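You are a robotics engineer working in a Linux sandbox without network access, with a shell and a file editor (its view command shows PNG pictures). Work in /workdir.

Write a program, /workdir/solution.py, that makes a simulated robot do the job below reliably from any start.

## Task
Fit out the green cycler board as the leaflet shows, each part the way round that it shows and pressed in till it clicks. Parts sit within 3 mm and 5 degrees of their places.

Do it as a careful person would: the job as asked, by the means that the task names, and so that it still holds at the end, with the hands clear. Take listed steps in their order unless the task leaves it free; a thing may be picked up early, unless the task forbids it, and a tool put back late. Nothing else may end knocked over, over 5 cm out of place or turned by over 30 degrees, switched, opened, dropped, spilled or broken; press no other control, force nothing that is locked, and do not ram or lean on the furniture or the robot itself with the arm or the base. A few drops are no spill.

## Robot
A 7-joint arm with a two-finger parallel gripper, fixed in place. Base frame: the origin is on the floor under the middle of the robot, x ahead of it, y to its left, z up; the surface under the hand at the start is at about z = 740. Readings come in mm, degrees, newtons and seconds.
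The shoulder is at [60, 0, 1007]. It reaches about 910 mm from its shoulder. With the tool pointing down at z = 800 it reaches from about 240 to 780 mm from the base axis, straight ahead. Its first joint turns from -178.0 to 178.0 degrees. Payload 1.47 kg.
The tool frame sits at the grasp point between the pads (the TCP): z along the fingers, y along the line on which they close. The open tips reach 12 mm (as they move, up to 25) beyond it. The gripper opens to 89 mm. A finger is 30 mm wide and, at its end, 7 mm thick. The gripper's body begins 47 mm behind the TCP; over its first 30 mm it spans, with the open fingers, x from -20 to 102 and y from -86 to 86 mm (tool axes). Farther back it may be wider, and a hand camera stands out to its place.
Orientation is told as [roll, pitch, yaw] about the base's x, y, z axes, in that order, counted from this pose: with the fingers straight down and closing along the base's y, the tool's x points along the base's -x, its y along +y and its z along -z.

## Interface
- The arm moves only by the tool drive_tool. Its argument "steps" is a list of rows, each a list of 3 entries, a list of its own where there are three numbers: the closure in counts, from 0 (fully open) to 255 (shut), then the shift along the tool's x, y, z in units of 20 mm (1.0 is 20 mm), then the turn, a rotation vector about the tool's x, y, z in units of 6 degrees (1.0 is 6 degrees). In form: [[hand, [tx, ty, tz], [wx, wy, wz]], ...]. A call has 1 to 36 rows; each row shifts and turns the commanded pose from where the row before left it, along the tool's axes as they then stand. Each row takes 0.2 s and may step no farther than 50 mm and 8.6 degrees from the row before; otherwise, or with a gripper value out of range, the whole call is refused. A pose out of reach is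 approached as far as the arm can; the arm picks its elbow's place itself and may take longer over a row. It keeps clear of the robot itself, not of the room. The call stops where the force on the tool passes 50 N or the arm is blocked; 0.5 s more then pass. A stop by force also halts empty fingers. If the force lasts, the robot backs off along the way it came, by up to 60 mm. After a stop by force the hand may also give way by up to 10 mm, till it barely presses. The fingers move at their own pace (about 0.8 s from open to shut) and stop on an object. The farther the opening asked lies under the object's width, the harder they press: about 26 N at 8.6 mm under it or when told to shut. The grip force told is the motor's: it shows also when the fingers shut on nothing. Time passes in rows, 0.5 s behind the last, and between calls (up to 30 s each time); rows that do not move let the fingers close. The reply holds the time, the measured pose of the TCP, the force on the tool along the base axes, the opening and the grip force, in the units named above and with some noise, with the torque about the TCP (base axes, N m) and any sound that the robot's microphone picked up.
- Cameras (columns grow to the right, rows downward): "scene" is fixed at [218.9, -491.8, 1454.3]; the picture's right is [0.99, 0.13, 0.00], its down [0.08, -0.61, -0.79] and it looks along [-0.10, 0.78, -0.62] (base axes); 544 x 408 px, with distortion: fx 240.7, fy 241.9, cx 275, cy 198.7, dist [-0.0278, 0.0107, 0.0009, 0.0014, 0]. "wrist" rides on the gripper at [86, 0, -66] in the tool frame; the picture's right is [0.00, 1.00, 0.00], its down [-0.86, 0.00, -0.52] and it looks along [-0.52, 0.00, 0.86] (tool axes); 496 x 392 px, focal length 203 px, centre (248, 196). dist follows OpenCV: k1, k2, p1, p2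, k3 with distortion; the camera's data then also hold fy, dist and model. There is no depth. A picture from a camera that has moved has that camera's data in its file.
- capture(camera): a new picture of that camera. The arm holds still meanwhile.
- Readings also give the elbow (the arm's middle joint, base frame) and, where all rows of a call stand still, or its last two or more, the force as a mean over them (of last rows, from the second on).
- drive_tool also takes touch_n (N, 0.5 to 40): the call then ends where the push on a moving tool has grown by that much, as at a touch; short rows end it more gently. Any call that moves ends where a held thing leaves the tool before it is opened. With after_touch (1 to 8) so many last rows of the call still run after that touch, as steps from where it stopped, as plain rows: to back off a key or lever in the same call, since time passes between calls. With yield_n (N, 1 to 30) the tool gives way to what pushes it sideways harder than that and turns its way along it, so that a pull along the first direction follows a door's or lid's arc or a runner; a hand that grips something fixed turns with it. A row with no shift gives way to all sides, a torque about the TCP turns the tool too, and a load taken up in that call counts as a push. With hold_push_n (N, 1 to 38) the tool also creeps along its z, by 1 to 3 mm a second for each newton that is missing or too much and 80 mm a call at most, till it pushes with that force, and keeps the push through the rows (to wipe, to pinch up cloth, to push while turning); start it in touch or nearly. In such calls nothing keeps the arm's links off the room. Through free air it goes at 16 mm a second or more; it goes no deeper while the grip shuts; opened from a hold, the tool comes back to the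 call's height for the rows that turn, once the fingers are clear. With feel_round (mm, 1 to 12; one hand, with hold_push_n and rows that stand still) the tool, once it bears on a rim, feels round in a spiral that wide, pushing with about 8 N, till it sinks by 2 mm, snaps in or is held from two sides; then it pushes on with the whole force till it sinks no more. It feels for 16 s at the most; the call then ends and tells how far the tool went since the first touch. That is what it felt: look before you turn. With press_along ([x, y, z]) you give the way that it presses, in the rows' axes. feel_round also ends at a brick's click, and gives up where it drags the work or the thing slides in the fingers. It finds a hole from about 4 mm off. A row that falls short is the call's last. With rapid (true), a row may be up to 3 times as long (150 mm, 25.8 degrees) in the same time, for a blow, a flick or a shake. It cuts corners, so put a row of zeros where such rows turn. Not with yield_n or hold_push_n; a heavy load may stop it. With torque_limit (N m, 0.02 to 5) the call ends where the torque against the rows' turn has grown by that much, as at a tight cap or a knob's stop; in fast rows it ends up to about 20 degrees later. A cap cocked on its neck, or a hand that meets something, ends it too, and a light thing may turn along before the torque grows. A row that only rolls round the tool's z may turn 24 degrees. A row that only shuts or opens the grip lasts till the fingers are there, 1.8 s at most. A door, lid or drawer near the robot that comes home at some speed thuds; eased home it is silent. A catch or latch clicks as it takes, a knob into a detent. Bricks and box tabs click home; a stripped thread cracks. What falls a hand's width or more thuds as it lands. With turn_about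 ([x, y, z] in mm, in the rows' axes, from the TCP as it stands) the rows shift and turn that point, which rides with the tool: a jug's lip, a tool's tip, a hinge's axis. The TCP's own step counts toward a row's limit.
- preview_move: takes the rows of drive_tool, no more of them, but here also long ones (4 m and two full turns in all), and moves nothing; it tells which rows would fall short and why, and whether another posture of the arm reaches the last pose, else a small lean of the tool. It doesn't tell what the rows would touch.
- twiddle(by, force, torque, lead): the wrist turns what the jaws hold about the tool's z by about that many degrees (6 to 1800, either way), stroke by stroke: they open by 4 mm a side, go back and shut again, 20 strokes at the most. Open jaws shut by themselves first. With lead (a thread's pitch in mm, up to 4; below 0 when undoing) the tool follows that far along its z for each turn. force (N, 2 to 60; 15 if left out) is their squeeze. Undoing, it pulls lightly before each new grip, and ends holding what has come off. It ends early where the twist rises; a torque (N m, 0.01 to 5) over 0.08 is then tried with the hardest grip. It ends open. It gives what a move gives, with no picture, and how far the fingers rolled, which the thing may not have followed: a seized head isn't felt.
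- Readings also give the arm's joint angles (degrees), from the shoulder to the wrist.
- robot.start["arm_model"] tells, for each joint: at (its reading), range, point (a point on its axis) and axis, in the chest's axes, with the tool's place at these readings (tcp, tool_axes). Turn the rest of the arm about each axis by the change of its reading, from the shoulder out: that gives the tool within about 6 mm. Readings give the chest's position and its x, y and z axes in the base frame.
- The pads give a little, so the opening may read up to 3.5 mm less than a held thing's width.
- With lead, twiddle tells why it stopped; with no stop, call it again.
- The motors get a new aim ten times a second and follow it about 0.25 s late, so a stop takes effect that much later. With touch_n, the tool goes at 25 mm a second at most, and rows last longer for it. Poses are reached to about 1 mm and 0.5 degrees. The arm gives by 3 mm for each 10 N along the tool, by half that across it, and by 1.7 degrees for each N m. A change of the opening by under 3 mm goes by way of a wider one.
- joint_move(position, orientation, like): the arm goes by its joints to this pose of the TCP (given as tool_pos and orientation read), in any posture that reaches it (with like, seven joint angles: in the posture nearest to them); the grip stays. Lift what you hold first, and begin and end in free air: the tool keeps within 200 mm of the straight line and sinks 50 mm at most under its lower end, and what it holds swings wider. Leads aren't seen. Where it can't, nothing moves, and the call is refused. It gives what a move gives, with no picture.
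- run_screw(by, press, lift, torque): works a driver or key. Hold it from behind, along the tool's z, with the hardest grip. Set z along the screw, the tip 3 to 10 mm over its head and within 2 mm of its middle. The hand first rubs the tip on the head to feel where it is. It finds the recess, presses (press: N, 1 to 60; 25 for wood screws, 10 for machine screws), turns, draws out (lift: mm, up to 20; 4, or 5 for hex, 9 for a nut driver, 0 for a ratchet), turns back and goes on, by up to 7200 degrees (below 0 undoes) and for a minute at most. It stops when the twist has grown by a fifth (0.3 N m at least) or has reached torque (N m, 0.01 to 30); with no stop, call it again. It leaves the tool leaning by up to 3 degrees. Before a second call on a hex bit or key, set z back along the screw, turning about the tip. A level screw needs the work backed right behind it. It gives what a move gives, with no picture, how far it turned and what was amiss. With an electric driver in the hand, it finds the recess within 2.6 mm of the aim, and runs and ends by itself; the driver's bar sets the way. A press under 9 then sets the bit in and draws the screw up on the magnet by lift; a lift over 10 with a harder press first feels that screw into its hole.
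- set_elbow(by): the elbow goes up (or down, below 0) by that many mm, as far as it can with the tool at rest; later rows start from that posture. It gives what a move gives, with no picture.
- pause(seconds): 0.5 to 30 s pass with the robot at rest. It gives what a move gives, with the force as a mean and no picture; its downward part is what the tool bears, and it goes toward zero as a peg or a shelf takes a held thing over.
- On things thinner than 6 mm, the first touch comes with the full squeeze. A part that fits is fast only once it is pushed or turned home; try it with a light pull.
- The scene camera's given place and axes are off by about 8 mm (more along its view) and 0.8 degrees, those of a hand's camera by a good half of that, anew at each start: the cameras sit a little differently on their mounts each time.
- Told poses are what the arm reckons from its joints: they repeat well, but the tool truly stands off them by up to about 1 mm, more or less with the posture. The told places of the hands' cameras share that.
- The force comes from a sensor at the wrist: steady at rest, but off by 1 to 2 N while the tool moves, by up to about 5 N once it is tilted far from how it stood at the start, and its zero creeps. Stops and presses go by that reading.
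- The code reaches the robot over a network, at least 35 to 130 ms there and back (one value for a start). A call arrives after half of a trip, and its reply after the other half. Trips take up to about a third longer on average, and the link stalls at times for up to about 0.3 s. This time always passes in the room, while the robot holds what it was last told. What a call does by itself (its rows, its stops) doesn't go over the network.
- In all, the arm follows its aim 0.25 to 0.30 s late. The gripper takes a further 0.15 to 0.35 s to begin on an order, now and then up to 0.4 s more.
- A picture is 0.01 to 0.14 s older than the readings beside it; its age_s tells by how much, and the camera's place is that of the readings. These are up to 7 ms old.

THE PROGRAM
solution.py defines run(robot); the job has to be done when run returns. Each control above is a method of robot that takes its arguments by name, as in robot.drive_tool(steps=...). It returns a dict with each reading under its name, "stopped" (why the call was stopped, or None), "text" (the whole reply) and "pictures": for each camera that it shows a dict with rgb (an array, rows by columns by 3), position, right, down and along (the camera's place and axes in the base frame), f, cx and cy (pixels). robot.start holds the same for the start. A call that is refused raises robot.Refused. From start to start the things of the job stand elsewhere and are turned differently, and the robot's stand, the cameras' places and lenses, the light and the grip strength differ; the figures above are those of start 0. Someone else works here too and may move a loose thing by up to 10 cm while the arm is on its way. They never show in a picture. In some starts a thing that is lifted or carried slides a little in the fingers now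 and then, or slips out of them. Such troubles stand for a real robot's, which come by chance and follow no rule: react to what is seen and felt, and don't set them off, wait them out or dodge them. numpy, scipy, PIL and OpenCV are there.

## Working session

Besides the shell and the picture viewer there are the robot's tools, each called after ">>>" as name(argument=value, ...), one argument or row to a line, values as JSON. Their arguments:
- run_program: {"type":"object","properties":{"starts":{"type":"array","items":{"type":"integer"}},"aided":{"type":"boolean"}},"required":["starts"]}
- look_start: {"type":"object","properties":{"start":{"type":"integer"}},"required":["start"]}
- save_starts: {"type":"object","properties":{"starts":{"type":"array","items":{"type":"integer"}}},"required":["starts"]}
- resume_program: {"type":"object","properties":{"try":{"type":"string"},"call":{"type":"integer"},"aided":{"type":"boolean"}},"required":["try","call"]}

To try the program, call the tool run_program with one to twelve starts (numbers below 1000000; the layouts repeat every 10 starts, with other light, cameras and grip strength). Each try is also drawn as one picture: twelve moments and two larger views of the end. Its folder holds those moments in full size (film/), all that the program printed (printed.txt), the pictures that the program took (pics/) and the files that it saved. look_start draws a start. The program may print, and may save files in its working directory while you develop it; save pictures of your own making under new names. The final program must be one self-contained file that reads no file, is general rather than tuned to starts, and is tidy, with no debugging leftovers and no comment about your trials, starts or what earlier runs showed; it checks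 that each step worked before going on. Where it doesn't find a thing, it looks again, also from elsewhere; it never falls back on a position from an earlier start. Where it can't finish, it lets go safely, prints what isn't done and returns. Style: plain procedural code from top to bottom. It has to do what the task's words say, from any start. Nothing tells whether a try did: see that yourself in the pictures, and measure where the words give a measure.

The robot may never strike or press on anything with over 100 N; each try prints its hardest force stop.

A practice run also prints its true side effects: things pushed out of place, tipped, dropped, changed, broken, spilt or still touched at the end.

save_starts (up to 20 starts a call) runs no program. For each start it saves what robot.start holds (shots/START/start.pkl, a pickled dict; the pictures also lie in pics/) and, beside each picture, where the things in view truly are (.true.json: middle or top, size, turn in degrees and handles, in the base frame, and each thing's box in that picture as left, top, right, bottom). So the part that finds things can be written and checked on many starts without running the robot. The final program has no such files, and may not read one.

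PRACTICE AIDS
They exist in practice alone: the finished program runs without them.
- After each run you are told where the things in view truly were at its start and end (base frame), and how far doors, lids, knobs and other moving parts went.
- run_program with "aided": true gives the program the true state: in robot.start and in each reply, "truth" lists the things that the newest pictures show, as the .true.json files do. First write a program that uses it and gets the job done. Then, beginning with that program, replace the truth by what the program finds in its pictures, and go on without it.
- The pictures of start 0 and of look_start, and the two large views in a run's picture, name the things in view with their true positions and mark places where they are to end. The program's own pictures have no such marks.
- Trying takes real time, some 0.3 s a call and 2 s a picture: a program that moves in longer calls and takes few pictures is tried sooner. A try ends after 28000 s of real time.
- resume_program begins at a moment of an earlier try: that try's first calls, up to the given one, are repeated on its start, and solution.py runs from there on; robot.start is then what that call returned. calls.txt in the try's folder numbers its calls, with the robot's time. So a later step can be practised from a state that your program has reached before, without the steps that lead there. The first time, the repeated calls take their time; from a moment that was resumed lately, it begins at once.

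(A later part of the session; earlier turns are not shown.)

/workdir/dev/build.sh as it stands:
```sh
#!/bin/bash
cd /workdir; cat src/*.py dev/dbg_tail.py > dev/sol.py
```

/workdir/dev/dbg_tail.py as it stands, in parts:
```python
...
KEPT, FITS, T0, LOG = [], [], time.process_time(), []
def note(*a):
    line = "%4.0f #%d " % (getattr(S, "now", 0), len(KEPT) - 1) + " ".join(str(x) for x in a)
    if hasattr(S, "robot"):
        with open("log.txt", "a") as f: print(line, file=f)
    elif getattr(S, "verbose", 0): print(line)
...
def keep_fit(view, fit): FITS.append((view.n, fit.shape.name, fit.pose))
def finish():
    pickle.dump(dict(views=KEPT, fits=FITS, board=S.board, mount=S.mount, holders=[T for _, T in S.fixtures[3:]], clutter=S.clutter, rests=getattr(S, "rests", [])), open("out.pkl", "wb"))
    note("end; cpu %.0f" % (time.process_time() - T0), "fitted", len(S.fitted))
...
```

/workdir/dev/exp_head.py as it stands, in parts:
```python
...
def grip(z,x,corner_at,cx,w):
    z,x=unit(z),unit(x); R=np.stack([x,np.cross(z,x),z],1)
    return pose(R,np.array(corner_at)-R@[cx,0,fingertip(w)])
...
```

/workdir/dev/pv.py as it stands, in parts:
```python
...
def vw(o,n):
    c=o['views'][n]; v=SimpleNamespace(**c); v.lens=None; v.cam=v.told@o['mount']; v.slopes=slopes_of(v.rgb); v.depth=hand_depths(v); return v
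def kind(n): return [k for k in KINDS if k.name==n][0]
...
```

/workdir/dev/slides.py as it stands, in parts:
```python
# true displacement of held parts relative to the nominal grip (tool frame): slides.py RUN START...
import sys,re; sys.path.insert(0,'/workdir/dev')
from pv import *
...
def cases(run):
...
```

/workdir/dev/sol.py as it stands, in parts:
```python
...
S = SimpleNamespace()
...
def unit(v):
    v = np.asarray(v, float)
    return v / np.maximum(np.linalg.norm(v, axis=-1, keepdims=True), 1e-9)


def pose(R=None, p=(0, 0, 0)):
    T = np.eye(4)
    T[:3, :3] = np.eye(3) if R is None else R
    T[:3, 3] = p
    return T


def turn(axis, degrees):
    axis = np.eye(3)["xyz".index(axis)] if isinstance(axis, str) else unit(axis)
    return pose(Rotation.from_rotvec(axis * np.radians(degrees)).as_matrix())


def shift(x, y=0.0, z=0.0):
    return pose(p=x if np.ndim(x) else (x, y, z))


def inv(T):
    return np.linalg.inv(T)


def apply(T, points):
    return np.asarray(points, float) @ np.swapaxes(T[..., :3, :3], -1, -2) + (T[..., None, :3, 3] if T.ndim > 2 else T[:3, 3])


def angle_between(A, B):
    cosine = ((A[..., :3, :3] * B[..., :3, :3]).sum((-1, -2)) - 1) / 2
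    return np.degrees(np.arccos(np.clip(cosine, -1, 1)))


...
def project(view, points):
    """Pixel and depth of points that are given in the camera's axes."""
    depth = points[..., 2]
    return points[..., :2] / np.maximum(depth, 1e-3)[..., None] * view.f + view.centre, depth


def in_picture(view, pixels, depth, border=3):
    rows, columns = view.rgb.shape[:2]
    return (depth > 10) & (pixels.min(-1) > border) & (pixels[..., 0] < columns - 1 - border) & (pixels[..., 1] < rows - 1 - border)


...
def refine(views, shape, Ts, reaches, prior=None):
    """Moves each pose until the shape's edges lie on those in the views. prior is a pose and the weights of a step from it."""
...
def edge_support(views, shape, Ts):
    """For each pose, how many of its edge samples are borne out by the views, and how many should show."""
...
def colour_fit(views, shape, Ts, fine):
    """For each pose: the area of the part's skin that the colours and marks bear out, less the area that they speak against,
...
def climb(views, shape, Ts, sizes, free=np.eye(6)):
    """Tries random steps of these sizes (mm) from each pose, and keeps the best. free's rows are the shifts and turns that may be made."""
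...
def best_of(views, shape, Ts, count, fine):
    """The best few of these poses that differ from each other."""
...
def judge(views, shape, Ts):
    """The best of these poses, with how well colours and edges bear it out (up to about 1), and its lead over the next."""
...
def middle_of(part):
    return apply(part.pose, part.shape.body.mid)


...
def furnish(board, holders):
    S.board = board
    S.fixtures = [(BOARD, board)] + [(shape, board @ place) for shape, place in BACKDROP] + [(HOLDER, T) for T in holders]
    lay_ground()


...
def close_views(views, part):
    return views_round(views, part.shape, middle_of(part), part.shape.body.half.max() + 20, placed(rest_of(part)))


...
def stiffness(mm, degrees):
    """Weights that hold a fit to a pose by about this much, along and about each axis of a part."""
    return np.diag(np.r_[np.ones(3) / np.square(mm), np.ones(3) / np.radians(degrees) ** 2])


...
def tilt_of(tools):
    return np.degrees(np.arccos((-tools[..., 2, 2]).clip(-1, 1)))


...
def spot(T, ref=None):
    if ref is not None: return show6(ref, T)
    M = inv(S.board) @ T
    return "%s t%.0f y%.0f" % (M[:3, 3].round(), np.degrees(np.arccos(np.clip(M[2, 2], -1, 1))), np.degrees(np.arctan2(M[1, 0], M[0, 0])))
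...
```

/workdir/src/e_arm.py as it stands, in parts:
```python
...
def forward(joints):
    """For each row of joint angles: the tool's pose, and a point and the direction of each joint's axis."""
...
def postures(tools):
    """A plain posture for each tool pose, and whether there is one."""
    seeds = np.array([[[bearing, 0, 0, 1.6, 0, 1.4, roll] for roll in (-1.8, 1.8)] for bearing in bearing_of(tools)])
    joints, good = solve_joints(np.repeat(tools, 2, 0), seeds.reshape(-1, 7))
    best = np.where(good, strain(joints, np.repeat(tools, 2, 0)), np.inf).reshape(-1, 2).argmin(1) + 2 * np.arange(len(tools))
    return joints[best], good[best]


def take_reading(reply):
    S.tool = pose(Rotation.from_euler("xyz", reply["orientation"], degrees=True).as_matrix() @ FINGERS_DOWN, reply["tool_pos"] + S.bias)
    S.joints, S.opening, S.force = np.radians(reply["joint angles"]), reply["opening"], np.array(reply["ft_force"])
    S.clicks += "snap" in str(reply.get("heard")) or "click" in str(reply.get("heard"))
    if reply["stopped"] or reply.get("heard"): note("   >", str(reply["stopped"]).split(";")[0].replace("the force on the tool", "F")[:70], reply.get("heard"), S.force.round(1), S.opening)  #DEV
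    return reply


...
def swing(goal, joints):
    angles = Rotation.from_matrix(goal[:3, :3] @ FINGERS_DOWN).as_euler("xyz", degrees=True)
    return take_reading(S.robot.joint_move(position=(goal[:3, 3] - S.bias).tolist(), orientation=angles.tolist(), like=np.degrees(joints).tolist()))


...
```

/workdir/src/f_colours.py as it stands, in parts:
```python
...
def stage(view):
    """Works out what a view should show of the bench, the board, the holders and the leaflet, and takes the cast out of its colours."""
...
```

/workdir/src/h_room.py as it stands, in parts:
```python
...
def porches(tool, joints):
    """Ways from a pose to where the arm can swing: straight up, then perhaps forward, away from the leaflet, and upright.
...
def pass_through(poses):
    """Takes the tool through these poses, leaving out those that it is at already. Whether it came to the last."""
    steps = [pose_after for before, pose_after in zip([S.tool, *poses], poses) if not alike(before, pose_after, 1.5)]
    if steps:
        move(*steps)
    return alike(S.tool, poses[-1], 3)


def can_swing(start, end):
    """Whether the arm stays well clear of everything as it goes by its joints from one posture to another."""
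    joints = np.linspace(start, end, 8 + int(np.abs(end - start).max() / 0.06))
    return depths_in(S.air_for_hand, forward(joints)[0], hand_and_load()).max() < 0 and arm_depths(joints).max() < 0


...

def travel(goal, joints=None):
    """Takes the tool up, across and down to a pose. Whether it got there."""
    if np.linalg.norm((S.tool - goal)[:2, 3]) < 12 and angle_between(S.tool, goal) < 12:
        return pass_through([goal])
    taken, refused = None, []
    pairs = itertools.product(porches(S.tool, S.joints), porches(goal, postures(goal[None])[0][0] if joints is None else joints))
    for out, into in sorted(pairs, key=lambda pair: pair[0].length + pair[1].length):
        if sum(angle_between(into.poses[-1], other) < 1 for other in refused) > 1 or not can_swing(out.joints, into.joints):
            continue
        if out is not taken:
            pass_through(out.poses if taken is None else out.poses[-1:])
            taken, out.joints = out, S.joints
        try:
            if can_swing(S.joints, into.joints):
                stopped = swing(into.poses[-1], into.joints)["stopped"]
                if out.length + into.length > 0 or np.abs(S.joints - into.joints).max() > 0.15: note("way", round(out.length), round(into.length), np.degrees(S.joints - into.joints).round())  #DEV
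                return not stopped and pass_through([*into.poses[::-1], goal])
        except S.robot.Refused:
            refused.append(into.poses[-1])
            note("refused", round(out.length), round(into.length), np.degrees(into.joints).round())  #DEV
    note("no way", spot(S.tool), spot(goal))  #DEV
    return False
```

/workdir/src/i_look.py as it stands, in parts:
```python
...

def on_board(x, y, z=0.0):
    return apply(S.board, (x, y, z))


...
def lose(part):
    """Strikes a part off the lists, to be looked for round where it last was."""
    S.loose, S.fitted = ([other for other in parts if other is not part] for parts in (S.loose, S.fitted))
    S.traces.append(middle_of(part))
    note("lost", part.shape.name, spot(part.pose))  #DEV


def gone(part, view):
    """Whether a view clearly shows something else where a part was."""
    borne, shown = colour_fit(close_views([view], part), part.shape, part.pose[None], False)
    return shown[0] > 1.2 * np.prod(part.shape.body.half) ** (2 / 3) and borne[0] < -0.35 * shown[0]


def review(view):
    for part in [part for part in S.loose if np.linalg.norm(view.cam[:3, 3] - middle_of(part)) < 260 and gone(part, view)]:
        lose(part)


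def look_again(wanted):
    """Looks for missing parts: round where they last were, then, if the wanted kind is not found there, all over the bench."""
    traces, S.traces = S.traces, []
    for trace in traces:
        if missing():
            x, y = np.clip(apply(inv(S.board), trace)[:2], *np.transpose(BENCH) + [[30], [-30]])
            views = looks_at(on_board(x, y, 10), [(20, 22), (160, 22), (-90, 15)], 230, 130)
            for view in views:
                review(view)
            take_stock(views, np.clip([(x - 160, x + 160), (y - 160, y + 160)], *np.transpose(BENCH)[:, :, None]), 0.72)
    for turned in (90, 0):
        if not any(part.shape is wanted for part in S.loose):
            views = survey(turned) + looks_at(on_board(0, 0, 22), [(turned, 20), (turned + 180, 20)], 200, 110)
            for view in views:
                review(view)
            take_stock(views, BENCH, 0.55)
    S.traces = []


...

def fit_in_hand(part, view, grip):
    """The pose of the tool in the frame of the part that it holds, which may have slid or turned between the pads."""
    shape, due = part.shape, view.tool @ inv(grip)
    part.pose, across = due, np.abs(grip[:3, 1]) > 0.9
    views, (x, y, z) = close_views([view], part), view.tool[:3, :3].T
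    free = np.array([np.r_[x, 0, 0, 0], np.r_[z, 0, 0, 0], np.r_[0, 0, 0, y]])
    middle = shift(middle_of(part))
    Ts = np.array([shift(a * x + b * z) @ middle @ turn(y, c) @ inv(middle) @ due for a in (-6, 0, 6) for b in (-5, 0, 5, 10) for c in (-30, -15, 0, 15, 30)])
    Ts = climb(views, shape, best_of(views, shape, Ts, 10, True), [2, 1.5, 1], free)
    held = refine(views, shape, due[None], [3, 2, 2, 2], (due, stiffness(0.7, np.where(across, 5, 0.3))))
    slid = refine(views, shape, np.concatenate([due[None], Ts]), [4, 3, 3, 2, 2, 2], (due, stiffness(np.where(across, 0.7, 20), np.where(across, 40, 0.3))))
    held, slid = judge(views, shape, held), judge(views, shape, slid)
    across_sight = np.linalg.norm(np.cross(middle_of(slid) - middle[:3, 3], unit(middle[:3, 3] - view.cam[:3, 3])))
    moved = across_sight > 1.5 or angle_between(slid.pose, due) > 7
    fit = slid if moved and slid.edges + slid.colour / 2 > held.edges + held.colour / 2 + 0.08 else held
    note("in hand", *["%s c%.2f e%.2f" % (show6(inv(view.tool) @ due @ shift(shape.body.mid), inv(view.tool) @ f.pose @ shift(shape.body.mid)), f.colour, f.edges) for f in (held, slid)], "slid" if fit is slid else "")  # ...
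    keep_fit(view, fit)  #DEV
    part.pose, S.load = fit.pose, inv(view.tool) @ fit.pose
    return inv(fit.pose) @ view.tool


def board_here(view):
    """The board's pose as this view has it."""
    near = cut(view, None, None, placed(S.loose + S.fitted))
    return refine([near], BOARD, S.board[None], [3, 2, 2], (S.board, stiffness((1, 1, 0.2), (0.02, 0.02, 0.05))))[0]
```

>>> resume_program(
  try="023_start27",
  call=386,
)

```text
start 27: the program ran to its end; ended at 733 s after 19 calls; force stops 0; side effects: cycler fuse is still touched; picture: runs/025_start27/film.png
truly, at the start (base frame, mm): blue relay middle [359.0, 387.0, 756.0], turned 44.0 degrees; red fuse middle [68.0, 385.0, 744.0], turned -43.0 degrees; terminal block middle [591.0, 113.0, 755.0], turned 134.0 degrees; grey relay middle [110.0, 354.0, 758.0], turned -42.0 degrees; yellow fuse middle [271.0, 215.0, 744.0], turned -33.0 degrees; terminal block middle [359.0, 152.0, 751.0], turned -94.0 degrees; grey relay middle [461.0, 608.0, 758.0], turned 143.0 degrees; blue fuse middle [310.0, 244.0, 747.0], turned 34.0 degrees; terminal block middle [757.0, 123.0, 753.0], turned -135.0 degrees; blue relay middle [128.0, 459.0, 758.0], turned 147.0 degrees; green fuse middle [137.0, 319.0, 744.0], turned 52.0 degrees; terminal block middle [462.0, -13.0, 753.0], turned 28.0 degrees; converter module middle [443.0, 64.0, 750.0], turned -21.0 degrees; display module middle [800.0, 148.0, 750.0], turned -26.0 degrees; red knob middle [528.0, -13.0, 765.0], turned -144.0 degrees; white knob middle [761.0, 49.0, 765.0], turned 160.0 degrees
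truly, at the end (base frame, mm): blue relay middle [507.0, 249.0, 776.0], turned -46.0 degrees; red fuse middle [288.0, 450.0, 908.0], turned -105.0 degrees; terminal block middle [591.0, 113.0, 755.0], turned 134.0 degrees; grey relay middle [436.0, 320.0, 776.0], turned -45.0 degrees; yellow fuse middle [271.0, 215.0, 744.0], turned -33.0 degrees; terminal block middle [359.0, 152.0, 751.0], turned -94.0 degrees; grey relay middle [472.0, 285.0, 776.0], turned -45.0 degrees; blue fuse middle [310.0, 244.0, 747.0], turned 34.0 degrees; terminal block middle [757.0, 123.0, 753.0], turned -135.0 degrees; blue relay middle [401.0, 356.0, 776.0], turned -45.0 degrees; green fuse middle [137.0, 319.0, 744.0], turned 52.0 degrees; terminal block middle [462.0, -13.0, 753.0], turned 28.0 degrees; converter module middle [443.0, 64.0, 750.0], turned -21.0 degrees; display module middle [800.0, 148.0, 750.0], turned -26.0 degrees; red knob middle [528.0, -13.0, 765.0], turned -144.0 degrees; white knob middle [761.0, 49.0, 765.0], turned 160.0 degrees
at [-288.   22.  190.] t120 y29 [ 78.  19.  12. 113. -62.  83. 134.]
j7-100 ok  [ 78  19  12 113 -62  83  35] [ 76  19  14 113 -62  83  35] dip 0 
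   back ok  [ 78  19  12 113 -62  83 134] [ 80  19  10 113 -61  82 134] dip 0 
j7-200 REF [ 78  19  12 113 -62  83 -66] dip 0 it found no way there; nothing
j7-300 REF [  78   19   12  113  -62   83 -166] dip 0 it found no way there; nothing
z190 tilt0 REF [ 105  -13  -56  131  -13   57 -168] dip 0 it found no way there; nothing
z190 tilt0 ok  [-19 -16  62 131  17  58 168] [-19 -16  62 131  16  58 169] dip 8 
   back ok  [ 78  19  12 113 -62  83 134] [ 77  19  13 113 -62  83 134] dip 7 
z190 tilt30 REF [  54  -23  -10  158  -14   15 -168] dip 38 it found no way there; nothing
z190 tilt30 ok  [ 31 -24  19 158  19  15 168] [ 30 -24  20 158  20  16 168] dip 50 
   back ok  [ 78  19  12 113 -62  83 134] [ 77  19  13 113 -62  83 134] dip 49 
yaw-125 REF [  46   -6    0  133    0   52 -144] dip 16 it found no way there; nothing
yaw-55 ok  [ 46  -6   0 133   0  52 146] [ 48  -6  -2 133   0  53 146] dip 16 
preview every row is in reach
None [-0.2  0.2 -0.1  0.1 -0.3 -0. ] [ 37.  -7.  14. 162.  15.  -6. 171.]
None [-0.2  0.5 -0.1  0.  -0.1 -0.1] [ 38.   1.  12. 162.  12. -13. 172.]
[ 28.  -6.  18. 133.   2.  53. 144.]
   back ok  [ 78  19  12 113 -62  83 134] [ 78  19  12 113 -62  83 135] dip 17
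```

```bash
cd /workdir && cat src/b_edges.py && grep -n "^def " src/g_find.py src/f_colours.py src/a_shapes.py src/c_hand.py | cut -c1-150
```

```text
# ---------------------------------------------------------------- cameras and edges

def camera_pose(picture):
    axes = np.stack([picture["right"], picture["down"], picture["along"]], 1)
    return pose(Rotation.from_matrix(axes).as_matrix(), picture["position"])


def project(view, points):
    """Pixel and depth of points that are given in the camera's axes."""
    depth = points[..., 2]
    return points[..., :2] / np.maximum(depth, 1e-3)[..., None] * view.f + view.centre, depth


def in_picture(view, pixels, depth, border=3):
    rows, columns = view.rgb.shape[:2]
    return (depth > 10) & (pixels.min(-1) > border) & (pixels[..., 0] < columns - 1 - border) & (pixels[..., 1] < rows - 1 - border)


def lookup(image, pixels):
    flat = np.clip(pixels.reshape(-1, 2), -9, 9999).astype(np.float32)
    padded = np.concatenate([flat, np.zeros((1024 - len(flat) % 1024, 2), np.float32)]).reshape(-1, 1024, 2)
    found = cv2.remap(image, padded, None, cv2.INTER_LINEAR, borderMode=cv2.BORDER_REPLICATE)
    return found.reshape((-1,) + image.shape[2:])[:len(flat)].reshape(pixels.shape[:-1] + image.shape[2:])


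def nearest(image, pixels):
    rows, columns = image.shape[:2]
    return image[(pixels[..., 1] + 0.5).clip(0, rows - 1).astype(int), (pixels[..., 0] + 0.5).clip(0, columns - 1).astype(int)]


def blocked(points, eye, mids, halves):
    """Whether the lines from the points to the eye pass through any of these blocks, all in one frame."""
    ray = (eye - points).astype(np.float32)
    ray[np.abs(ray) < 1e-4] = 1e-4
    scale, points = 1 / ray, points.astype(np.float32)
    start = 0.5 / np.sqrt((ray * ray).sum(-1))
    hit = np.zeros(ray.shape[:-1], bool)
    for mid, half in zip(np.float32(mids), np.float32(halves) - np.float32(0.1)):
        middle, reach = (mid - points) * scale, half * np.abs(scale)
        enter, leave = middle - reach, middle + reach
        enter = np.maximum(np.maximum(enter[..., 0], enter[..., 1]), np.maximum(enter[..., 2], start))
        hit |= enter < np.minimum(np.minimum(leave[..., 0], leave[..., 1]), np.minimum(leave[..., 2], 1))
    return hit


def edge_terms(view, shape, Ts, seen, reach):
    """For each pose in Ts and each edge sample: how many pixels off the picture's edge lies, its strength, and the slope of that
    distance to a step of the pose."""
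    E = shape.edges
    M = inv(view.cam) @ Ts
    which, sample = np.nonzero(seen)
    R = M[which, :3, :3]
    point = np.einsum("nij,nj->ni", R, E[sample, :3]) + M[which, :3, 3]
    pixel, depth = project(view, point)
    plane = np.cross(point, np.einsum("nij,nj->ni", R, E[sample, 3:6]))
    normal = unit(plane[:, :2])
    steps = np.arange(-reach - 1, reach + 1.5) * (1.0 if reach > 3 else 0.7)
    slopes = lookup(view.slopes, pixel[:, None] + steps[:, None] * normal[:, None])
    across = slopes[..., :3] * normal[:, None, :1] + slopes[..., 3:] * normal[:, None, 1:]
    strength = np.sqrt(np.maximum(2 * (across ** 2).sum(-1) - (slopes ** 2).sum(-1), 1e-9))
    inner = strength[:, 1:-1]
    peaks = np.where((inner >= strength[:, :-2]) & (inner >= strength[:, 2:]), inner / (inner + 0.03), 0)
    merit = peaks * np.exp(-0.5 * (steps[1:-1] / (0.8 * reach)) ** 2)
    best, rows = merit.argmax(1), np.arange(len(point))
    a, b, c = (strength[rows, best + k] for k in range(3))
    distance = steps[best + 1] + (steps[1] - steps[0]) * np.clip(0.5 * (c - a) / np.maximum(2 * b - a - c, 1e-6), -0.5, 0.5)
    pull = np.column_stack([normal, -(normal * point[:, :2]).sum(1) / depth]) * (view.f / depth)[:, None]
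    own = np.einsum("nji,nj->ni", R, pull)
    return SimpleNamespace(which=which, sample=sample, distance=distance, weight=peaks[rows, best], pixel=pixel, normal=normal,
                           slope=np.hstack([own, np.cross(E[sample, :3], own)]), camera_slope=-np.hstack([pull, np.cross(point, pull)]))


def edges_seen(view, shape, Ts):
    """Which edge samples face the camera, at each pose, with nothing in front of them."""
    E, M = shape.edges, inv(view.cam) @ Ts
    eye = inv(M)[:, None, :3, 3]
    pixel, depth = project(view, apply(M, E[:, :3]))
    toward = unit(eye - E[:, :3])
    one, two = (toward * E[:, 6:9]).sum(-1), (toward * E[:, 9:12]).sum(-1)
    facing = np.where(E[:, 12] > 0, one * two < 0, np.maximum(one, two) > 0.12) & (np.abs((toward * E[:, 3:6]).sum(-1)) < 0.95)
    return facing & in_picture(view, pixel, depth) & (nearest(view.depth, pixel) > depth - 3) & ~blocked(E[None, :, :3], eye, *shape.inner)


def slopes_of(rgb):
    smooth = cv2.GaussianBlur(np.sqrt(rgb.astype(np.float32) / 255), (0, 0), 0.7)
    grey = smooth.mean(2, keepdims=True)
    smooth = grey + 1.6 * (smooth - grey)
    return np.dstack([cv2.Scharr(smooth, cv2.CV_32F, 1, 0), cv2.Scharr(smooth, cv2.CV_32F, 0, 1)]) / 32


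def refine(views, shape, Ts, reaches, prior=None):
    """Moves each pose until the shape's edges lie on those in the views. prior is a pose and the weights of a step from it."""
    damping = np.diag([0.05] * 3 + [8.0] * 3)
    for n, reach in enumerate(reaches):
        if n % 3 == 0:
            seen = [edges_seen(view, shape, Ts) for view in views]
        H, g = np.tile(damping * reach, (len(Ts), 1, 1)), np.zeros((len(Ts), 6))
        for view, mask in zip(views, seen):
            if mask.any():
                t = edge_terms(view, shape, Ts, mask, reach)
                weighted = t.slope * (t.weight ** 2 / (1 + (t.distance / (0.4 * reach)) ** 2) ** 2)[:, None]
                present, first = np.unique(t.which, return_index=True)
                H[present] += np.add.reduceat(weighted[:, :, None] * t.slope[:, None], first)
                g[present] += np.add.reduceat(weighted * t.distance[:, None], first)
        if prior is not None:
            H += prior[1]
            g += offset(Ts, prior[0]) @ prior[1]
        Ts = nudged(Ts, np.linalg.solve(H, g[..., None])[..., 0])
    return Ts


def edge_support(views, shape, Ts):
    """For each pose, how many of its edge samples are borne out by the views, and how many should show."""
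    found, count = np.zeros(len(Ts)), np.zeros(len(Ts))
    for view in views:
        seen = edges_seen(view, shape, Ts)
        if seen.any():
            t = edge_terms(view, shape, Ts, seen, 2)
            found += np.bincount(t.which, np.minimum(1, 1.5 * t.weight) * np.exp(-0.5 * (t.distance / 0.6) ** 2), len(Ts))
            count += seen.sum(1)
    return found, count
src/g_find.py:10:def brightness(paint):
src/g_find.py:14:def best_views(views, middle, count):
src/g_find.py:28:def views_round(views, shape, middle, reach, others):
src/g_find.py:39:def colour_fit(views, shape, Ts, fine):
src/g_find.py:64:def unsupported(shape, Ts):
src/g_find.py:71:def merit(views, shape, Ts, fine):
src/g_find.py:82:def climb(views, shape, Ts, sizes, free=np.eye(6)):
src/g_find.py:94:def set_down(shape, Ts):
src/g_find.py:101:def best_of(views, shape, Ts, count, fine):
src/g_find.py:110:def same_pose(shape, Ts, T, mm, degrees):
src/g_find.py:118:def turned_over(shape, Ts):
src/g_find.py:125:def judge(views, shape, Ts):
src/g_find.py:135:def locate(views, shape, middle, others, seeds=()):
src/g_find.py:151:def grid_of(bounds, cell, heights):
src/g_find.py:157:def spots(views, shapes, bounds, others):
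src/g_find.py:180:def find_holders(views):
src/g_find.py:203:def middle_of(part):
src/g_find.py:207:def placed(parts, but=None):
src/g_find.py:211:def overlaps(part, others):
src/g_find.py:219:def missing():
src/g_find.py:225:def take_stock(views, bounds, least):
src/g_find.py:242:def map_clutter(views):
src/g_find.py:265:def on_bench():
src/g_find.py:270:def find_rests(views):
src/f_colours.py:16:def colour_cells(rgb):
src/f_colours.py:23:def paint_table(red, green, blue, stray):
src/f_colours.py:40:def cast(origin, rays, piece):
src/f_colours.py:55:def window(view, points, border):
src/f_colours.py:65:def draw(view, things, painted):
src/f_colours.py:79:def stage(view):
src/f_colours.py:103:def cut(view, middle, reach, others):
src/f_colours.py:116:def evidence(view, paint):
src/a_shapes.py:24:def unit(v):
src/a_shapes.py:29:def pose(R=None, p=(0, 0, 0)):
src/a_shapes.py:36:def turn(axis, degrees):
src/a_shapes.py:41:def shift(x, y=0.0, z=0.0):
src/a_shapes.py:45:def inv(T):
src/a_shapes.py:49:def apply(T, points):
src/a_shapes.py:53:def angle_between(A, B):
src/a_shapes.py:58:def nudged(T, step):
src/a_shapes.py:68:def offset(A, B):
src/a_shapes.py:76:def box(x, y, wide, deep, low, high, paint, kind="box"):
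src/a_shapes.py:81:def disc(x, y, across, low, high, paint):
src/a_shapes.py:85:def spread(half, step):
src/a_shapes.py:90:def is_mark(piece):
src/a_shapes.py:94:def outward(mark, body):
src/a_shapes.py:99:def edge_samples(pieces, step):
src/a_shapes.py:128:def skin_samples(pieces, step):
src/a_shapes.py:152:def blocks_of(pieces, inner=False):
src/a_shapes.py:158:def corners_of(mids, halves):
src/a_shapes.py:163:def model(pieces, step=2.5, **facts):
src/c_hand.py:5:def fingertip(opening):
src/c_hand.py:10:def finger_outlines(opening):
src/c_hand.py:19:def hand_depths(view):
```

```bash
cd /workdir && sed -n '/^def colour_fit/,/^def locate/p' src/g_find.py src/f_colours.py | head -150
```

```text
def colour_fit(views, shape, Ts, fine):
    """For each pose: the area of the part's skin that the colours and marks bear out, less the area that they speak against,
    and the area that should show."""
    skin = np.float32(shape.skins[fine])
    piece, borne, shown = skin[:, 8].astype(int), np.zeros(len(Ts)), np.zeros(len(Ts))
    pins = np.array([n > 0 and not is_mark(b) for n, b in enumerate(shape.pieces)])[piece]
    for view in views:
        M = inv(view.cam) @ Ts
        eye = np.float32(inv(M)[:, :3, 3])
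        facing = (eye @ skin[:, 3:6].T - (skin[:, :3] * skin[:, 3:6]).sum(1)) / np.linalg.norm(eye, axis=1)[:, None]
        facing[:, pins] *= ~blocked(2 * skin[None, pins, :3] - eye[:, None], eye[:, None], shape.inner[0][:1], shape.inner[1][:1])
        pixel, depth = project(view, apply(np.float32(M), skin[:, :3]))
        rows, columns = view.depth.shape
        row, column = (pixel[..., 1] + 0.5).clip(0, rows - 1).astype(int), (pixel[..., 0] + 0.5).clip(0, columns - 1).astype(int)
        area = facing.clip(0) * skin[:, 6] * in_picture(view, pixel, depth, 0) * (view.depth[row, column] > depth - 3)
        borne += (area * view.evidence[row, column, piece]).sum(1)
        shown += (area * (view.expected[row, column] != BLANK)).sum(1)
        for paint, mark, plain in shape.marks if fine else ():
            due = PRINTS[paint] if paint in PRINTS else 0.4 * (brightness(paint) - brightness(shape.paint))
            if abs(due) > 0.08:
                on, off = ((area[:, k] * view.light[row[:, k], column[:, k]]).sum(1) / (area[:, k].sum(1) + 1e-6) for k in (mark, plain))
                borne += 3 * area[:, mark].sum(1) * (((on - off) / due).clip(-0.3, 1) - 0.4)
    return borne, shown


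def unsupported(shape, Ts):
    """By how much a part at each pose would float in the air, or reach into the bench and what stands on it."""
    floats = -depths_in(S.ground_high, Ts, shape.rim)
    sinks = np.maximum(depths_in(S.ground_low, Ts, shape.rim[shape.rim[:, 2] >= 0]), S.board[2, 3] - apply(Ts, shape.corners)[..., 2].min(1))
    return (floats - 1.5).clip(0, 10) + (sinks - 1.5).clip(0)


def merit(views, shape, Ts, fine):
    """How well each pose agrees with the views, for a part that rests on something unless the views show it in the hand."""
    total = colour_fit(views, shape, Ts, fine)[0]
    if not S.held:
        total -= 1.0 * len(views) * np.prod(shape.body.half) ** (1 / 3) * unsupported(shape, Ts)
    if fine:
        found, count = edge_support(views, shape, Ts)
        total += 8 * (found - 0.35 * count)
    return total


def climb(views, shape, Ts, sizes, free=np.eye(6)):
    """Tries random steps of these sizes (mm) from each pose, and keeps the best. free's rows are the shifts and turns that may be made."""
    rng = np.random.default_rng(1)
    for size in sizes:
        steps = rng.normal(size=(len(Ts), 12, len(free))) @ free * size * np.repeat([1, 1.2 / shape.body.half.max()], 3)
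        steps[:, 0], steps[:, 1:5, 3:], steps[:, 5:9, :3] = 0, 0, 0
        middles = nudged(np.eye(4), np.repeat(np.hstack([Ts[:, :3] @ np.r_[shape.body.mid, 1], 0 * Ts[:, 0, :3]]), 12, 0))
        tried = nudged(middles, steps.reshape(-1, 6)) @ inv(middles) @ np.repeat(Ts, 12, 0)
        Ts = tried[merit(views, shape, tried, False).reshape(-1, 12).argmax(1) + 12 * np.arange(len(Ts))]
    return Ts


def set_down(shape, Ts):
    """These poses raised or lowered until the part rests on something."""
    Ts = Ts.copy()
    Ts[:, 2, 3] += depths_in(S.ground_low, Ts, shape.rim)
    return Ts


def best_of(views, shape, Ts, count, fine):
    """The best few of these poses that differ from each other."""
    kept = np.zeros((0, 4, 4))
    for T in Ts[np.argsort(-merit(views, shape, Ts, fine))]:
        if len(kept) < count and not same_pose(shape, kept, T, 2, 12).any():
            kept = np.concatenate([kept, T[None]])
    return kept


def same_pose(shape, Ts, T, mm, degrees):
    if shape.round:
        apart = np.degrees(np.arccos((Ts[..., :3, 2] @ T[:3, 2]).clip(-1, 1)))
    else:
        apart = np.min([angle_between(Ts, T @ turn("z", a)) for a in shape.fits], 0)
    return (apart < degrees) & (np.linalg.norm((Ts - T)[..., :3, :] @ np.r_[shape.body.mid, 1], axis=-1) < mm)


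def turned_over(shape, Ts):
    """These poses with the part's body left where it is, but its faces swapped in all ways that keep roughly its outline."""
    middle, half = shift(shape.body.mid), shape.body.half
    swaps = CUBE_TURNS[np.abs(np.log(np.abs(CUBE_TURNS[:, :3, :3]) @ half / half)).max(1) < 0.4]
    return (Ts[:, None] @ middle @ swaps @ inv(middle)).reshape(-1, 4, 4)


def judge(views, shape, Ts):
    """The best of these poses, with how well colours and edges bear it out (up to about 1), and its lead over the next."""
    Ts = best_of(views, shape, Ts, 2, True)
    merits, (borne, shown), (found, count) = merit(views, shape, Ts, True), colour_fit(views, shape, Ts, True), edge_support(views, shape, Ts)
    least = 2 * np.prod(shape.body.half) ** (2 / 3) * max(len(views), 2) / 2
    colour, edges = borne[0] / max(shown[0], least), found[0] / max(count[0], 30)
    return SimpleNamespace(shape=shape, pose=Ts[0], colour=colour, edges=edges, sure=edges + min(colour, 0.6) / 2,
                           lead=(merits[0] - merits[-1]) / max(shown[0], least) if len(Ts) > 1 else 1.0)


def locate(views, shape, middle, others, seeds=()):
```

```bash
cd /workdir && sed -n '/^def stage/,/^def evidence/p' src/f_colours.py; cat > dev/ihset.py <<'EOF'
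# in-hand test set: ihset.py  -> /tmp/ihset.pkl (views with staged data)
import sys; sys.path.insert(0,'/workdir/dev')
from slides import *
def setup(o,n):
    vars(S).update(mount=o['mount'],tint=getattr(S,'tint',np.zeros(3)),held=None,clutter=o['clutter'],mistakes=[],traces=[],failures=[],grips={},closure=0)
    c=o['views'][n]
    S.loose,S.fitted=([SimpleNamespace(shape=kind(k),pose=T) for k,T in c[w]] for w in('loose','fitted'))
    if getattr(S,'_o',None) is not o:
        furnish(o['board'],o['holders']); S._o=o; S.tint=np.zeros(3)
        for k in range(1,6): stage(vw(o,k))
def each(runs):
    for run in runs:
        for c in cases(run):
            if c.truth is None: continue
            setup(c.o,c.n); c.run=run
            same=[p for p in S.loose if p.shape is c.shape]
            prev=[f for f in c.o['fits'] if f[0]<c.n and f[1]==c.shape.name][-1][2]
            c.part=min(same,key=lambda p:np.linalg.norm(p.pose[:3,3]-prev[:3,3])); S.held=c.part
            c.view=stage(vw(c.o,c.n)); c.grip=inv(c.due)@c.tool
            c.true=(np.array(c.truth['centre'])-apply(c.due,c.mid))@c.tool[:3,:3]
            yield c
EOF
cat > /tmp/t1.py <<'EOF'
import sys; sys.path.insert(0,'/workdir/dev')
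from ihset import *
rows=[]
for c in each([f'023_start{s}' for s in (22,26,27,28)]):
    shape,due,view=c.shape,c.due,c.view; c.part.pose=due
    views=close_views([view],c.part); x,y,z=view.tool[:3,:3].T; across=np.abs(c.grip[:3,1])>0.9
    middle=shift(middle_of(c.part)); sight=unit(middle[:3,3]-view.cam[:3,3])
    T0=shift(np.array(c.truth['centre'])-apply(due,c.mid))@due
    out=[]
    for b in np.arange(-6,6.1,2):
        T=shift(b*sight)@T0; s=sight@T[:3,:3]
        W=stiffness(3,np.where(across,4,0.3)); W[:3,:3]+=400*np.outer(s,s)
        F=refine(views,shape,T[None],[3,2,2,2],(T,W)); f,n=edge_support(views,shape,F); bo,sh=colour_fit(views,shape,F,True)
        out.append((f[0]/max(n[0],1),bo[0]/max(sh[0],1)))
    out=np.array(out)
    print(c.run[-2:],c.n,shape.name[:9].ljust(9),'%4.1f'%view.tool[2,0],' '.join('%2.0f'%(100*e) for e in out[:,0]),'best %2d'%(2*out[:,0].argmax()-6),'|',c.true.round(0))
EOF
OMP_NUM_THREADS=1 python /tmp/t1.py | sort -k3,4 -s | sed 's/\[ */[/g; s/\. / /g; s/\.\]/]/g; s/-0 /0 /g; s/  */ /g' > /tmp/t1.txt; awk '{k=$3; for(i=1;i<=NF;i++) if($i=="best") b=$(i+1); f=($4 ~ /^f/)?"fuse":(($4 ~ /^re/)?"relay":(($4 ~ /^k/)?"knob":k)); a[f]=a[f] " " b} END {for(k in a) print k, a[k]}' /tmp/t1.txt; grep " f[us]* " /tmp/t1.txt | grep " -0.[45] " | head -24
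```

```text
def stage(view):
    """Works out what a view should show of the bench, the board, the holders and the leaflet, and takes the cast out of its colours."""
    rows, columns = view.rgb.shape[:2]
    view.cam = view.told @ S.mount
    view.rays = np.float32(np.dstack([*np.meshgrid(np.arange(columns) - view.centre[0], np.arange(rows) - view.centre[1]), np.full((rows, columns), view.f)]) / view.f)
    to_board = inv(S.board) @ view.cam
    rays = view.rays @ to_board[:3, :3].T
    hand, bench = hand_depths(view), np.float32(to_board[2, 3] / np.maximum(-rays[..., 2], 1e-3))
    x, y = np.moveaxis(to_board[:2, 3] + rays[..., :2] * bench[..., None], -1, 0)
    within = (x > BENCH[0][0] - 300) & (x < BENCH[0][1]) & (y > BENCH[1][0]) & (y < BENCH[1][1])
    view.depth = np.minimum(hand, bench)
    view.expected = np.where(hand < bench, BLANK, np.where(within, PAINT_NUMBER["bench"], PAINT_NUMBER["floor"])).astype(np.uint8)
    draw(view, S.fixtures, True)
    smooth = cv2.GaussianBlur(view.rgb.astype(np.float32), (0, 0), 0.6)
    light, expected = np.log(smooth[::3, ::3] + 8), view.expected[::3, ::3]
    errors = np.vstack([np.log(np.add(PAINTS[paint][:3], 8)) - light[expected == PAINT_NUMBER[paint]] for paint in ("bench", "foam")])
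    for stray in (0.15, 0.08, 0.05):
        fitting = errors[np.ptp(errors - S.tint, axis=1) < stray]
        S.tint = np.median(fitting, 0) if len(fitting) > 300 else S.tint
    view.colours = (smooth + 8) * np.float32(np.exp(S.tint)) - 8
    view.cells, view.light = colour_cells(view.colours), np.log(view.colours + 8).mean(2)
    return view


def cut(view, middle, reach, others):
    """The piece of a staged view round a place (or all of it), with the other parts blanked out; None if it does not show that place."""
    part = (slice(0, None),) * 2 if middle is None else window(view, apply(inv(view.cam), corners_of(middle, np.full(3, reach))), 8)
    if min(view.rgb[part].shape[:2]) < 12:
        return None
    piece = SimpleNamespace(**vars(view))
    for name in ("rgb", "slopes", "rays", "depth", "expected", "cells", "light"):
        setattr(piece, name, getattr(view, name)[part].copy())
    piece.centre = view.centre - (part[1].start, part[0].start)
    draw(piece, others, False)
    return piece


def evidence(view, paint):
display  4 2 2 6 0 4 2
terminal  2 4 2 2 4 6 4 4 6 -2 2 0 0 6 6 2 2
relay  2 0 2 0 2 -4 -2 0 -2 2 0 2 2 0 2 -2 -2
knob  4 2 0 6 2 -2 0
fuse  2 2 4 6 6 6 4 4 4 2 -2 6 0 -2 4 2 2 4 4 -4 6 6 2 4 2 2 4 0 0 0 0 4 -6
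converter  0 0 2 0
22 97 green fus -0.5 42 46 47 58 71 75 71 best 4 | [-2 0 4]
26 55 green fus -0.5 37 44 61 73 74 79 73 best 4 | [-1 0 -0]
28 105 green fus -0.5 21 27 32 27 23 24 25 best -2 | [0 3 1]
22 51 yellow fu -0.5 45 48 58 71 77 65 69 best 2 | [1 1 1]
26 46 yellow fu -0.5 47 52 62 76 85 74 57 best 2 | [0 0 1]
```

```bash
cd /workdir && python - <<'EOF'
import re
p='src/i_look.py'; s=open(p).read()
a=s.index('def fit_in_hand'); b=s.index('def board_here')
s=s[:a]+'''def fit_in_hand(part, view, grip):
    """Sees how a held part sits between the pads. Gives the tool's pose in the part's frame if it is where it was taken, if it has slid
    a little toward the fingertips, and if it has slid far; the likeliest first. One view tells little about the way along its line of sight."""
    shape, due, axes = part.shape, view.tool @ inv(grip), np.kron(np.eye(2), grip[:3, :3])
    part.pose = due
    views, (x, y, z), middle = close_views([view], part), view.tool[:3, :3].T, shift(middle_of(part))

    def fit_near(T, starts, mm, degrees):
        return judge(views, shape, refine(views, shape, np.array(starts), [3, 3, 2, 2, 2], (T, axes @ stiffness(mm, degrees) @ axes.T)))

    out = shift(SLIDE * z) @ due
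    held = fit_near(due, [due], (0.25, 0.7, 0.25), (0.3, 1, 0.3))
    slid = fit_near(out, [shift(a * x) @ out for a in (-4, -1, 2, 5)], (2, 0.7, 0.2), (0.3, 1.2, 0.3))
    Ts = np.array([shift(a * x + b * z) @ middle @ turn(y, c) @ inv(middle) @ due for a in (-6, 0, 6) for b in (0, 5, 10) for c in (-30, -15, 0, 15, 30)])
    Ts = climb(views, shape, best_of(views, shape, Ts, 10, True), [2, 1.5, 1], np.array([np.r_[x, 0, 0, 0], np.r_[z, 0, 0, 0], np.r_[0, 0, 0, y]]))
    far = fit_near(out, Ts, (10, 0.7, 10), (0.3, 30, 0.3))
    aside = np.linalg.norm(np.cross(middle_of(slid) - middle[:3, 3], unit(middle[:3, 3] - view.cam[:3, 3])))
    scores = [fit.edges + fit.colour / 3 - price for fit, price in ((held, 0), (slid, 0.05 if aside > 1.4 else 9), (far, 0.4))]
    fit = (held, slid, far)[np.argmax(scores)]
    note("in hand", *["%s c%.2f e%.2f" % (((middle_of(f) - middle[:3, 3]) @ view.tool[:3, :3]).round(1), f.colour, f.edges) for f in (held, slid, far)], "%.1f" % aside, "%.0f" % angle_between(fit.pose, due), ("", "slid", "far")[np.argmax(scores)])  #DEV
    keep_fit(view, fit)  #DEV
    keep_due(view, due)  #DEV
    part.pose, S.load = fit.pose, inv(view.tool) @ fit.pose
    return [inv(one.pose) @ view.tool for one in (fit, slid if fit is held else held)], fit is far


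'''+s[b:]
s=s.replace('''

def on_board(''','''SLIDE = 4.0


def on_board(''',1)
open(p,'w').write(s)
p='dev/dbg_tail.py'; s=open(p).read()
s=s.replace('def finish():','def keep_due(view, due):\n    if view.n < len(KEPT): KEPT[view.n]["due"] = due\ndef finish():')
open(p,'w').write(s)
EOF
sed -n 1,12p src/i_look.py; dev/build.sh; cat > /tmp/t2.py <<'EOF'
import sys; sys.path.insert(0,'/workdir/dev')
from ihset import *
import off,io,contextlib
S.verbose=1; k=0
for c in each([f'023_start{s}' for s in (22,26,27,28)]):
    c.view.n=c.n; b=io.StringIO()
    with contextlib.redirect_stdout(b): gs,far=fit_in_hand(c.part,c.view,c.grip)
    err=(np.array(c.truth['centre'])-apply(c.part.pose,c.mid))@c.tool[:3,:3]; l=b.getvalue().split('in hand')[1].strip()
    if np.linalg.norm(err)>1.7 or l.endswith(('slid','far')) or np.linalg.norm(c.true)>1.9: print(c.run[-2:],c.n,c.shape.name[:9],'true',c.true,'err',err,l)
    else: k+=1
print(k,'fine')
EOF
OMP_NUM_THREADS=1 python /tmp/t2.py | sed 's/\[ */[/g; s/\. / /g; s/\.\]/]/g; s/-0 /0 /g; s/  */ /g'
```

```text
# ---------------------------------------------------------------- looking

SURVEY = ((130, -140, 160), (280, -140, 30), (380, -90, 180), (380, 70, 60), (290, 190, 90), (280, 170, 200), (200, 0, -60), (-30, -140, 0),
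          (-200, -140, 120), (-200, 20, 0), (-290, 190, 70), (-310, 190, -60), (-410, 90, 180), (-400, -60, 60), (-360, -140, 200))
SLIDE = 4.0


def on_board(x, y, z=0.0):
    return apply(S.board, (x, y, z))

22 22 blue rela true [0.3 -1.4 2.9] err [1 -0.9 -1.1] [0 -0.1 0 ] c0.65 e0.16 [-0.6 -0.5 4 ] c0.79 e0.52 [-1 -0.5 4.5] c0.82 e0.67 2.5 0 slid
22 97 green fus true [-1.9 0 3.9] err [-0.7 -0.4 -0.1] [0 0.3 0 ] c-1.73 e0.29 [-1.2 0.4 4 ] c1.26 e0.50 [-4.1 0.3 6 ] c1.44 e0.75 2.3 0 slid
22 126 display true [-6.6 -0.2 3.4] err [-3.1 -0.2 -4.9] [0.1 0 0.2] c-1.01 e0.19 [4.5 -0.4 4.1] c0.24 e0.37 [-1.5 0 8.9] c1.79 e0.64 6.1 35 far
26 78 converter true [1.1 0.6 -2.2] err [1.1 0.2 -2 ] [0.1 0.3 -0.2] c1.00 e0.78 [-1.9 0.3 4 ] c0.96 e0.53 [-5.5 0 7.1] c0.98 e0.46 1.5 1
27 49 grey rela true [-1.9 0.4 5.4] err [-2 0.4 5.4] [0.2 0 0.1] c-0.02 e0.39 [-3.2 0.2 4.2] c0.07 e0.39 [0.5 -0.1 0.3] c-0.03 e0.49 0.8 1
27 97 green fus true [3.4 0.9 4.8] err [-0.6 0.1 0.8] [0 0 -0] c-0.43 e0.03 [4 0.8 4 ] c0.98 e0.44 [2.6 0.8 6.4] c1.01 e0.47 5.8 0 slid
27 113 green fus true [0.8 -0.2 2 ] err [0.5 -0.2 1.8] [0.3 0 0.3] c0.79 e0.66 [-1.8 0 3.9] c0.79 e0.93 [-0.4 0 2.2] c0.87 e0.95 1.1 1
27 120 terminal true [-1.3 0.5 1.7] err [-1.3 0.4 1.7] [0 0.1 0 ] c0.52 e0.35 [-2.9 0.3 4 ] c0.69 e0.59 [-2.5 0.3 3.9] c0.71 e0.68 0.4 0
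27 123 terminal true [-0.9 0.4 2.7] err [0.6 0.5 -1.3] [0.1 -0.3 0.1] c0.63 e0.40 [-1.5 -0.1 4 ] c0.76 e0.58 [-3.5 -0.1 5.8] c0.80 e0.69 1.8 0 slid
28 105 green fus true [0.2 2.8 0.5] err [0.2 2.8 0.5] [0 0.1 0 ] c0.53 e0.18 [-3.2 0.2 4 ] c1.45 e0.19 [-6.2 0.2 8 ] c1.44 e0.24 0.8 0
28 108 terminal true [-0.7 -0.2 0.3] err [6.3 -0.4 -5.9] [-0.1 0.1 0 ] c0.60 e0.29 [-4.6 0.2 4 ] c0.72 e0.71 [-7 0.2 6.2] c0.74 e0.80 0.5 0 far
28 115 terminal true [-3.2 -1.3 4 ] err [-3.2 -1.2 4 ] [0 0 -0] c0.62 e0.41 [-4.3 0 3.9] c0.68 e0.48 [-6.5 -0.2 6.2] c0.50 e0.64 0.1 0
73 fine
```

```bash
cd /workdir && python - <<'EOF'
def sub(p,a,b):
    s=open(p).read(); assert s.count(a)==1,(p,a,s.count(a)); open(p,'w').write(s.replace(a,b))
def between(p,a,b,new):
    s=open(p).read(); i=s.index(a); j=s.index(b,i) if b else len(s); open(p,'w').write(s[:i]+new+s[j:])
# in-hand choice
between('src/i_look.py','    scores = [fit.edges','    keep_fit(view, fit)  #DEV\n    keep_due','''    fit = slid if aside > 1.4 and slid.edges + slid.colour / 3 > held.edges + held.colour / 3 + 0.05 else held
    fit = far if far.colour > max(held.colour, slid.colour) + 0.7 else fit
    note("in hand", *["%s c%.2f e%.2f" % (((middle_of(f) - middle[:3, 3]) @ view.tool[:3, :3]).round(1), f.colour, f.edges) for f in (held, slid, far)], "%.1f" % aside, "%.0f" % angle_between(fit.pose, due), "far" if fit is far else "slid" if fit is slid else "")  #DEV
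''')
sub('src/i_look.py','''    return [inv(one.pose) @ view.tool for one in (fit, slid if fit is held else held)], fit is far''','''    return [inv(one.pose) @ view.tool for one in ([far] if fit is far else [slid, held] if fit is slid else [held, slid])]''')
sub('src/i_look.py','''    """Sees how a held part sits between the pads. Gives the tool's pose in the part's frame if it is where it was taken, if it has slid
    a little toward the fingertips, and if it has slid far; the likeliest first. One view tells little about the way along its line of sight."""''',
'''    """Sees how a held part sits between the pads, and gives the tool's pose in the part's frame. As one view tells little along its line of
    sight, it gives two, the likelier first: as taken, and slid a little toward the fingertips. For a part that has slid far it gives a rough one."""''')
between('src/i_look.py','def review(view):','def look_again','''def review(view):
    """Strikes off the loose parts that should be in plain sight in a view and are not."""
    for part in list(S.loose):
        pixel, depth = project(view, apply(inv(view.cam), middle_of(part)))
        if in_picture(view, pixel, depth, 60) and depth < 240 and gone(part, view):
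            lose(part)


''')
# sounds
sub('src/e_arm.py','''    S.clicks += "snap" in str(reply.get("heard")) or "click" in str(reply.get("heard"))
''','''    for sound in re.findall("snap|click|pop", str(reply.get("heard"))):
        S.clicked = sound != "pop"
        S.upsets += [] if S.clicked else [S.tool[:3, 3]]
    if "limit" in str(reply["stopped"]) and "force" in str(reply["stopped"]):
        S.jolts += 1
        S.upsets.append(S.tool[:3, 3])
''')
between('src/h_room.py','def travel(goal',None,'''def swing_across(goal, joints):
    """Goes by the joints to a pose, in stages that turn no joint by more than a third of a turn. Whether nothing stopped it."""
    stages = np.linspace(S.joints, joints, 2 + int(np.abs(joints - S.joints).max() / 2.1))[1:]
    return not any(swing(tool, posture)["stopped"] for tool, posture in zip([*forward(stages)[0][:-1], goal], stages))


def travel(goal, joints=None):
    """Takes the tool up, across and down to a pose. Whether it got there."""
    if np.linalg.norm((S.tool - goal)[:2, 3]) < 12 and angle_between(S.tool, goal) < 12:
        return pass_through([goal])
    outs, ins, refused = porches(S.tool, S.joints), porches(goal, postures(goal[None])[0][0] if joints is None else joints), []
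    for _ in range(8):
        pairs = sorted(itertools.product(outs, ins), key=lambda pair: pair[0].length + pair[1].length)
        way = next(((out, into) for out, into in pairs if can_swing(out.joints, into.joints)), None)
        if way is None or not pass_through(way[0].poses):
            break
        out, into = way
        try:
            if can_swing(S.joints, into.joints):
                arrived = swing_across(into.poses[-1], into.joints)
                if out.length + into.length > 200 or np.abs(S.joints - into.joints).max() > 0.3: note("way", round(out.length), round(into.length), np.degrees(S.joints - into.joints).round())  #DEV
                return arrived and pass_through([*into.poses[::-1], goal])
        except S.robot.Refused:
            note("refused", round(out.length), round(into.length), np.degrees(S.joints).round(), np.degrees(into.joints).round())  #DEV
            refused.append(into.poses[-1])
            ins = [one for one in ins if one is not into and sum(angle_between(one.poses[-1], other) < 1 for other in refused) < 2]
        outs = [one for one in porches(S.tool, S.joints) if len(refused) < 4 or tilt_of(one.poses[-1]) < 16]
    note("no way", spot(S.tool), spot(goal))  #DEV
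    return False
''')
EOF
head -22 src/a_shapes.py; grep -h "passed its limit\|blocked" runs/*/log.txt | cut -c1-200 | head -5; grep -rh "limit" runs/016*/printed.txt runs/009*/printed.txt 2>/dev/null | head -3 | cut -c1-300
```

```text
"""Fits out the cycler board: finds the parts with the hand camera, stands them up where needed and presses them home.

Poses are 4 x 4 matrices in mm. The board's frame has x to the right, y to the back and z = 0 on the bench.
A part's frame has the same axes when the part is fitted, and its origin in the face that it sits on.
"""
import heapq
import itertools
from types import SimpleNamespace

import cv2
import numpy as np
from scipy import ndimage
from scipy.optimize import least_squares
from scipy.spatial import ConvexHull
from scipy.spatial.transform import Rotation

UP = np.array([0.0, 0.0, 1.0])
PRINTS = {"dark print": -0.12, "light print": 0.15}
S = SimpleNamespace()


# ---------------------------------------------------------------- poses
 287 #30    > stopped in row 4: the force on the tool passed its limit at 50 N (the readings are from after the stop); the commanded pose is now the measured one None [-9. -4.  3.] 29.5
 520 #67    > the force on the tool passed its limit at 63 N (the readings are from after the stop); the commanded pose is now the measured one None [-0.5  0.6 -0.6] 38.4
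1103 #148    > the force on the tool passed its limit at 62 N (the readings are from after the stop); the commanded pose is now the measured one None [ 1.2 -7.3  1.9] 42.0
1104 #148    > the force on the tool passed its limit at 63 N (the readings are from after the stop); the commanded pose is now the measured one None [ 1.3 -8.6  2.9] 36.0
1108 #148    > the force on the tool passed its limit at 65 N (the readings are from after the stop); the commanded pose is now the measured one None [  0.9 -11.9   3. ] 40.8
```

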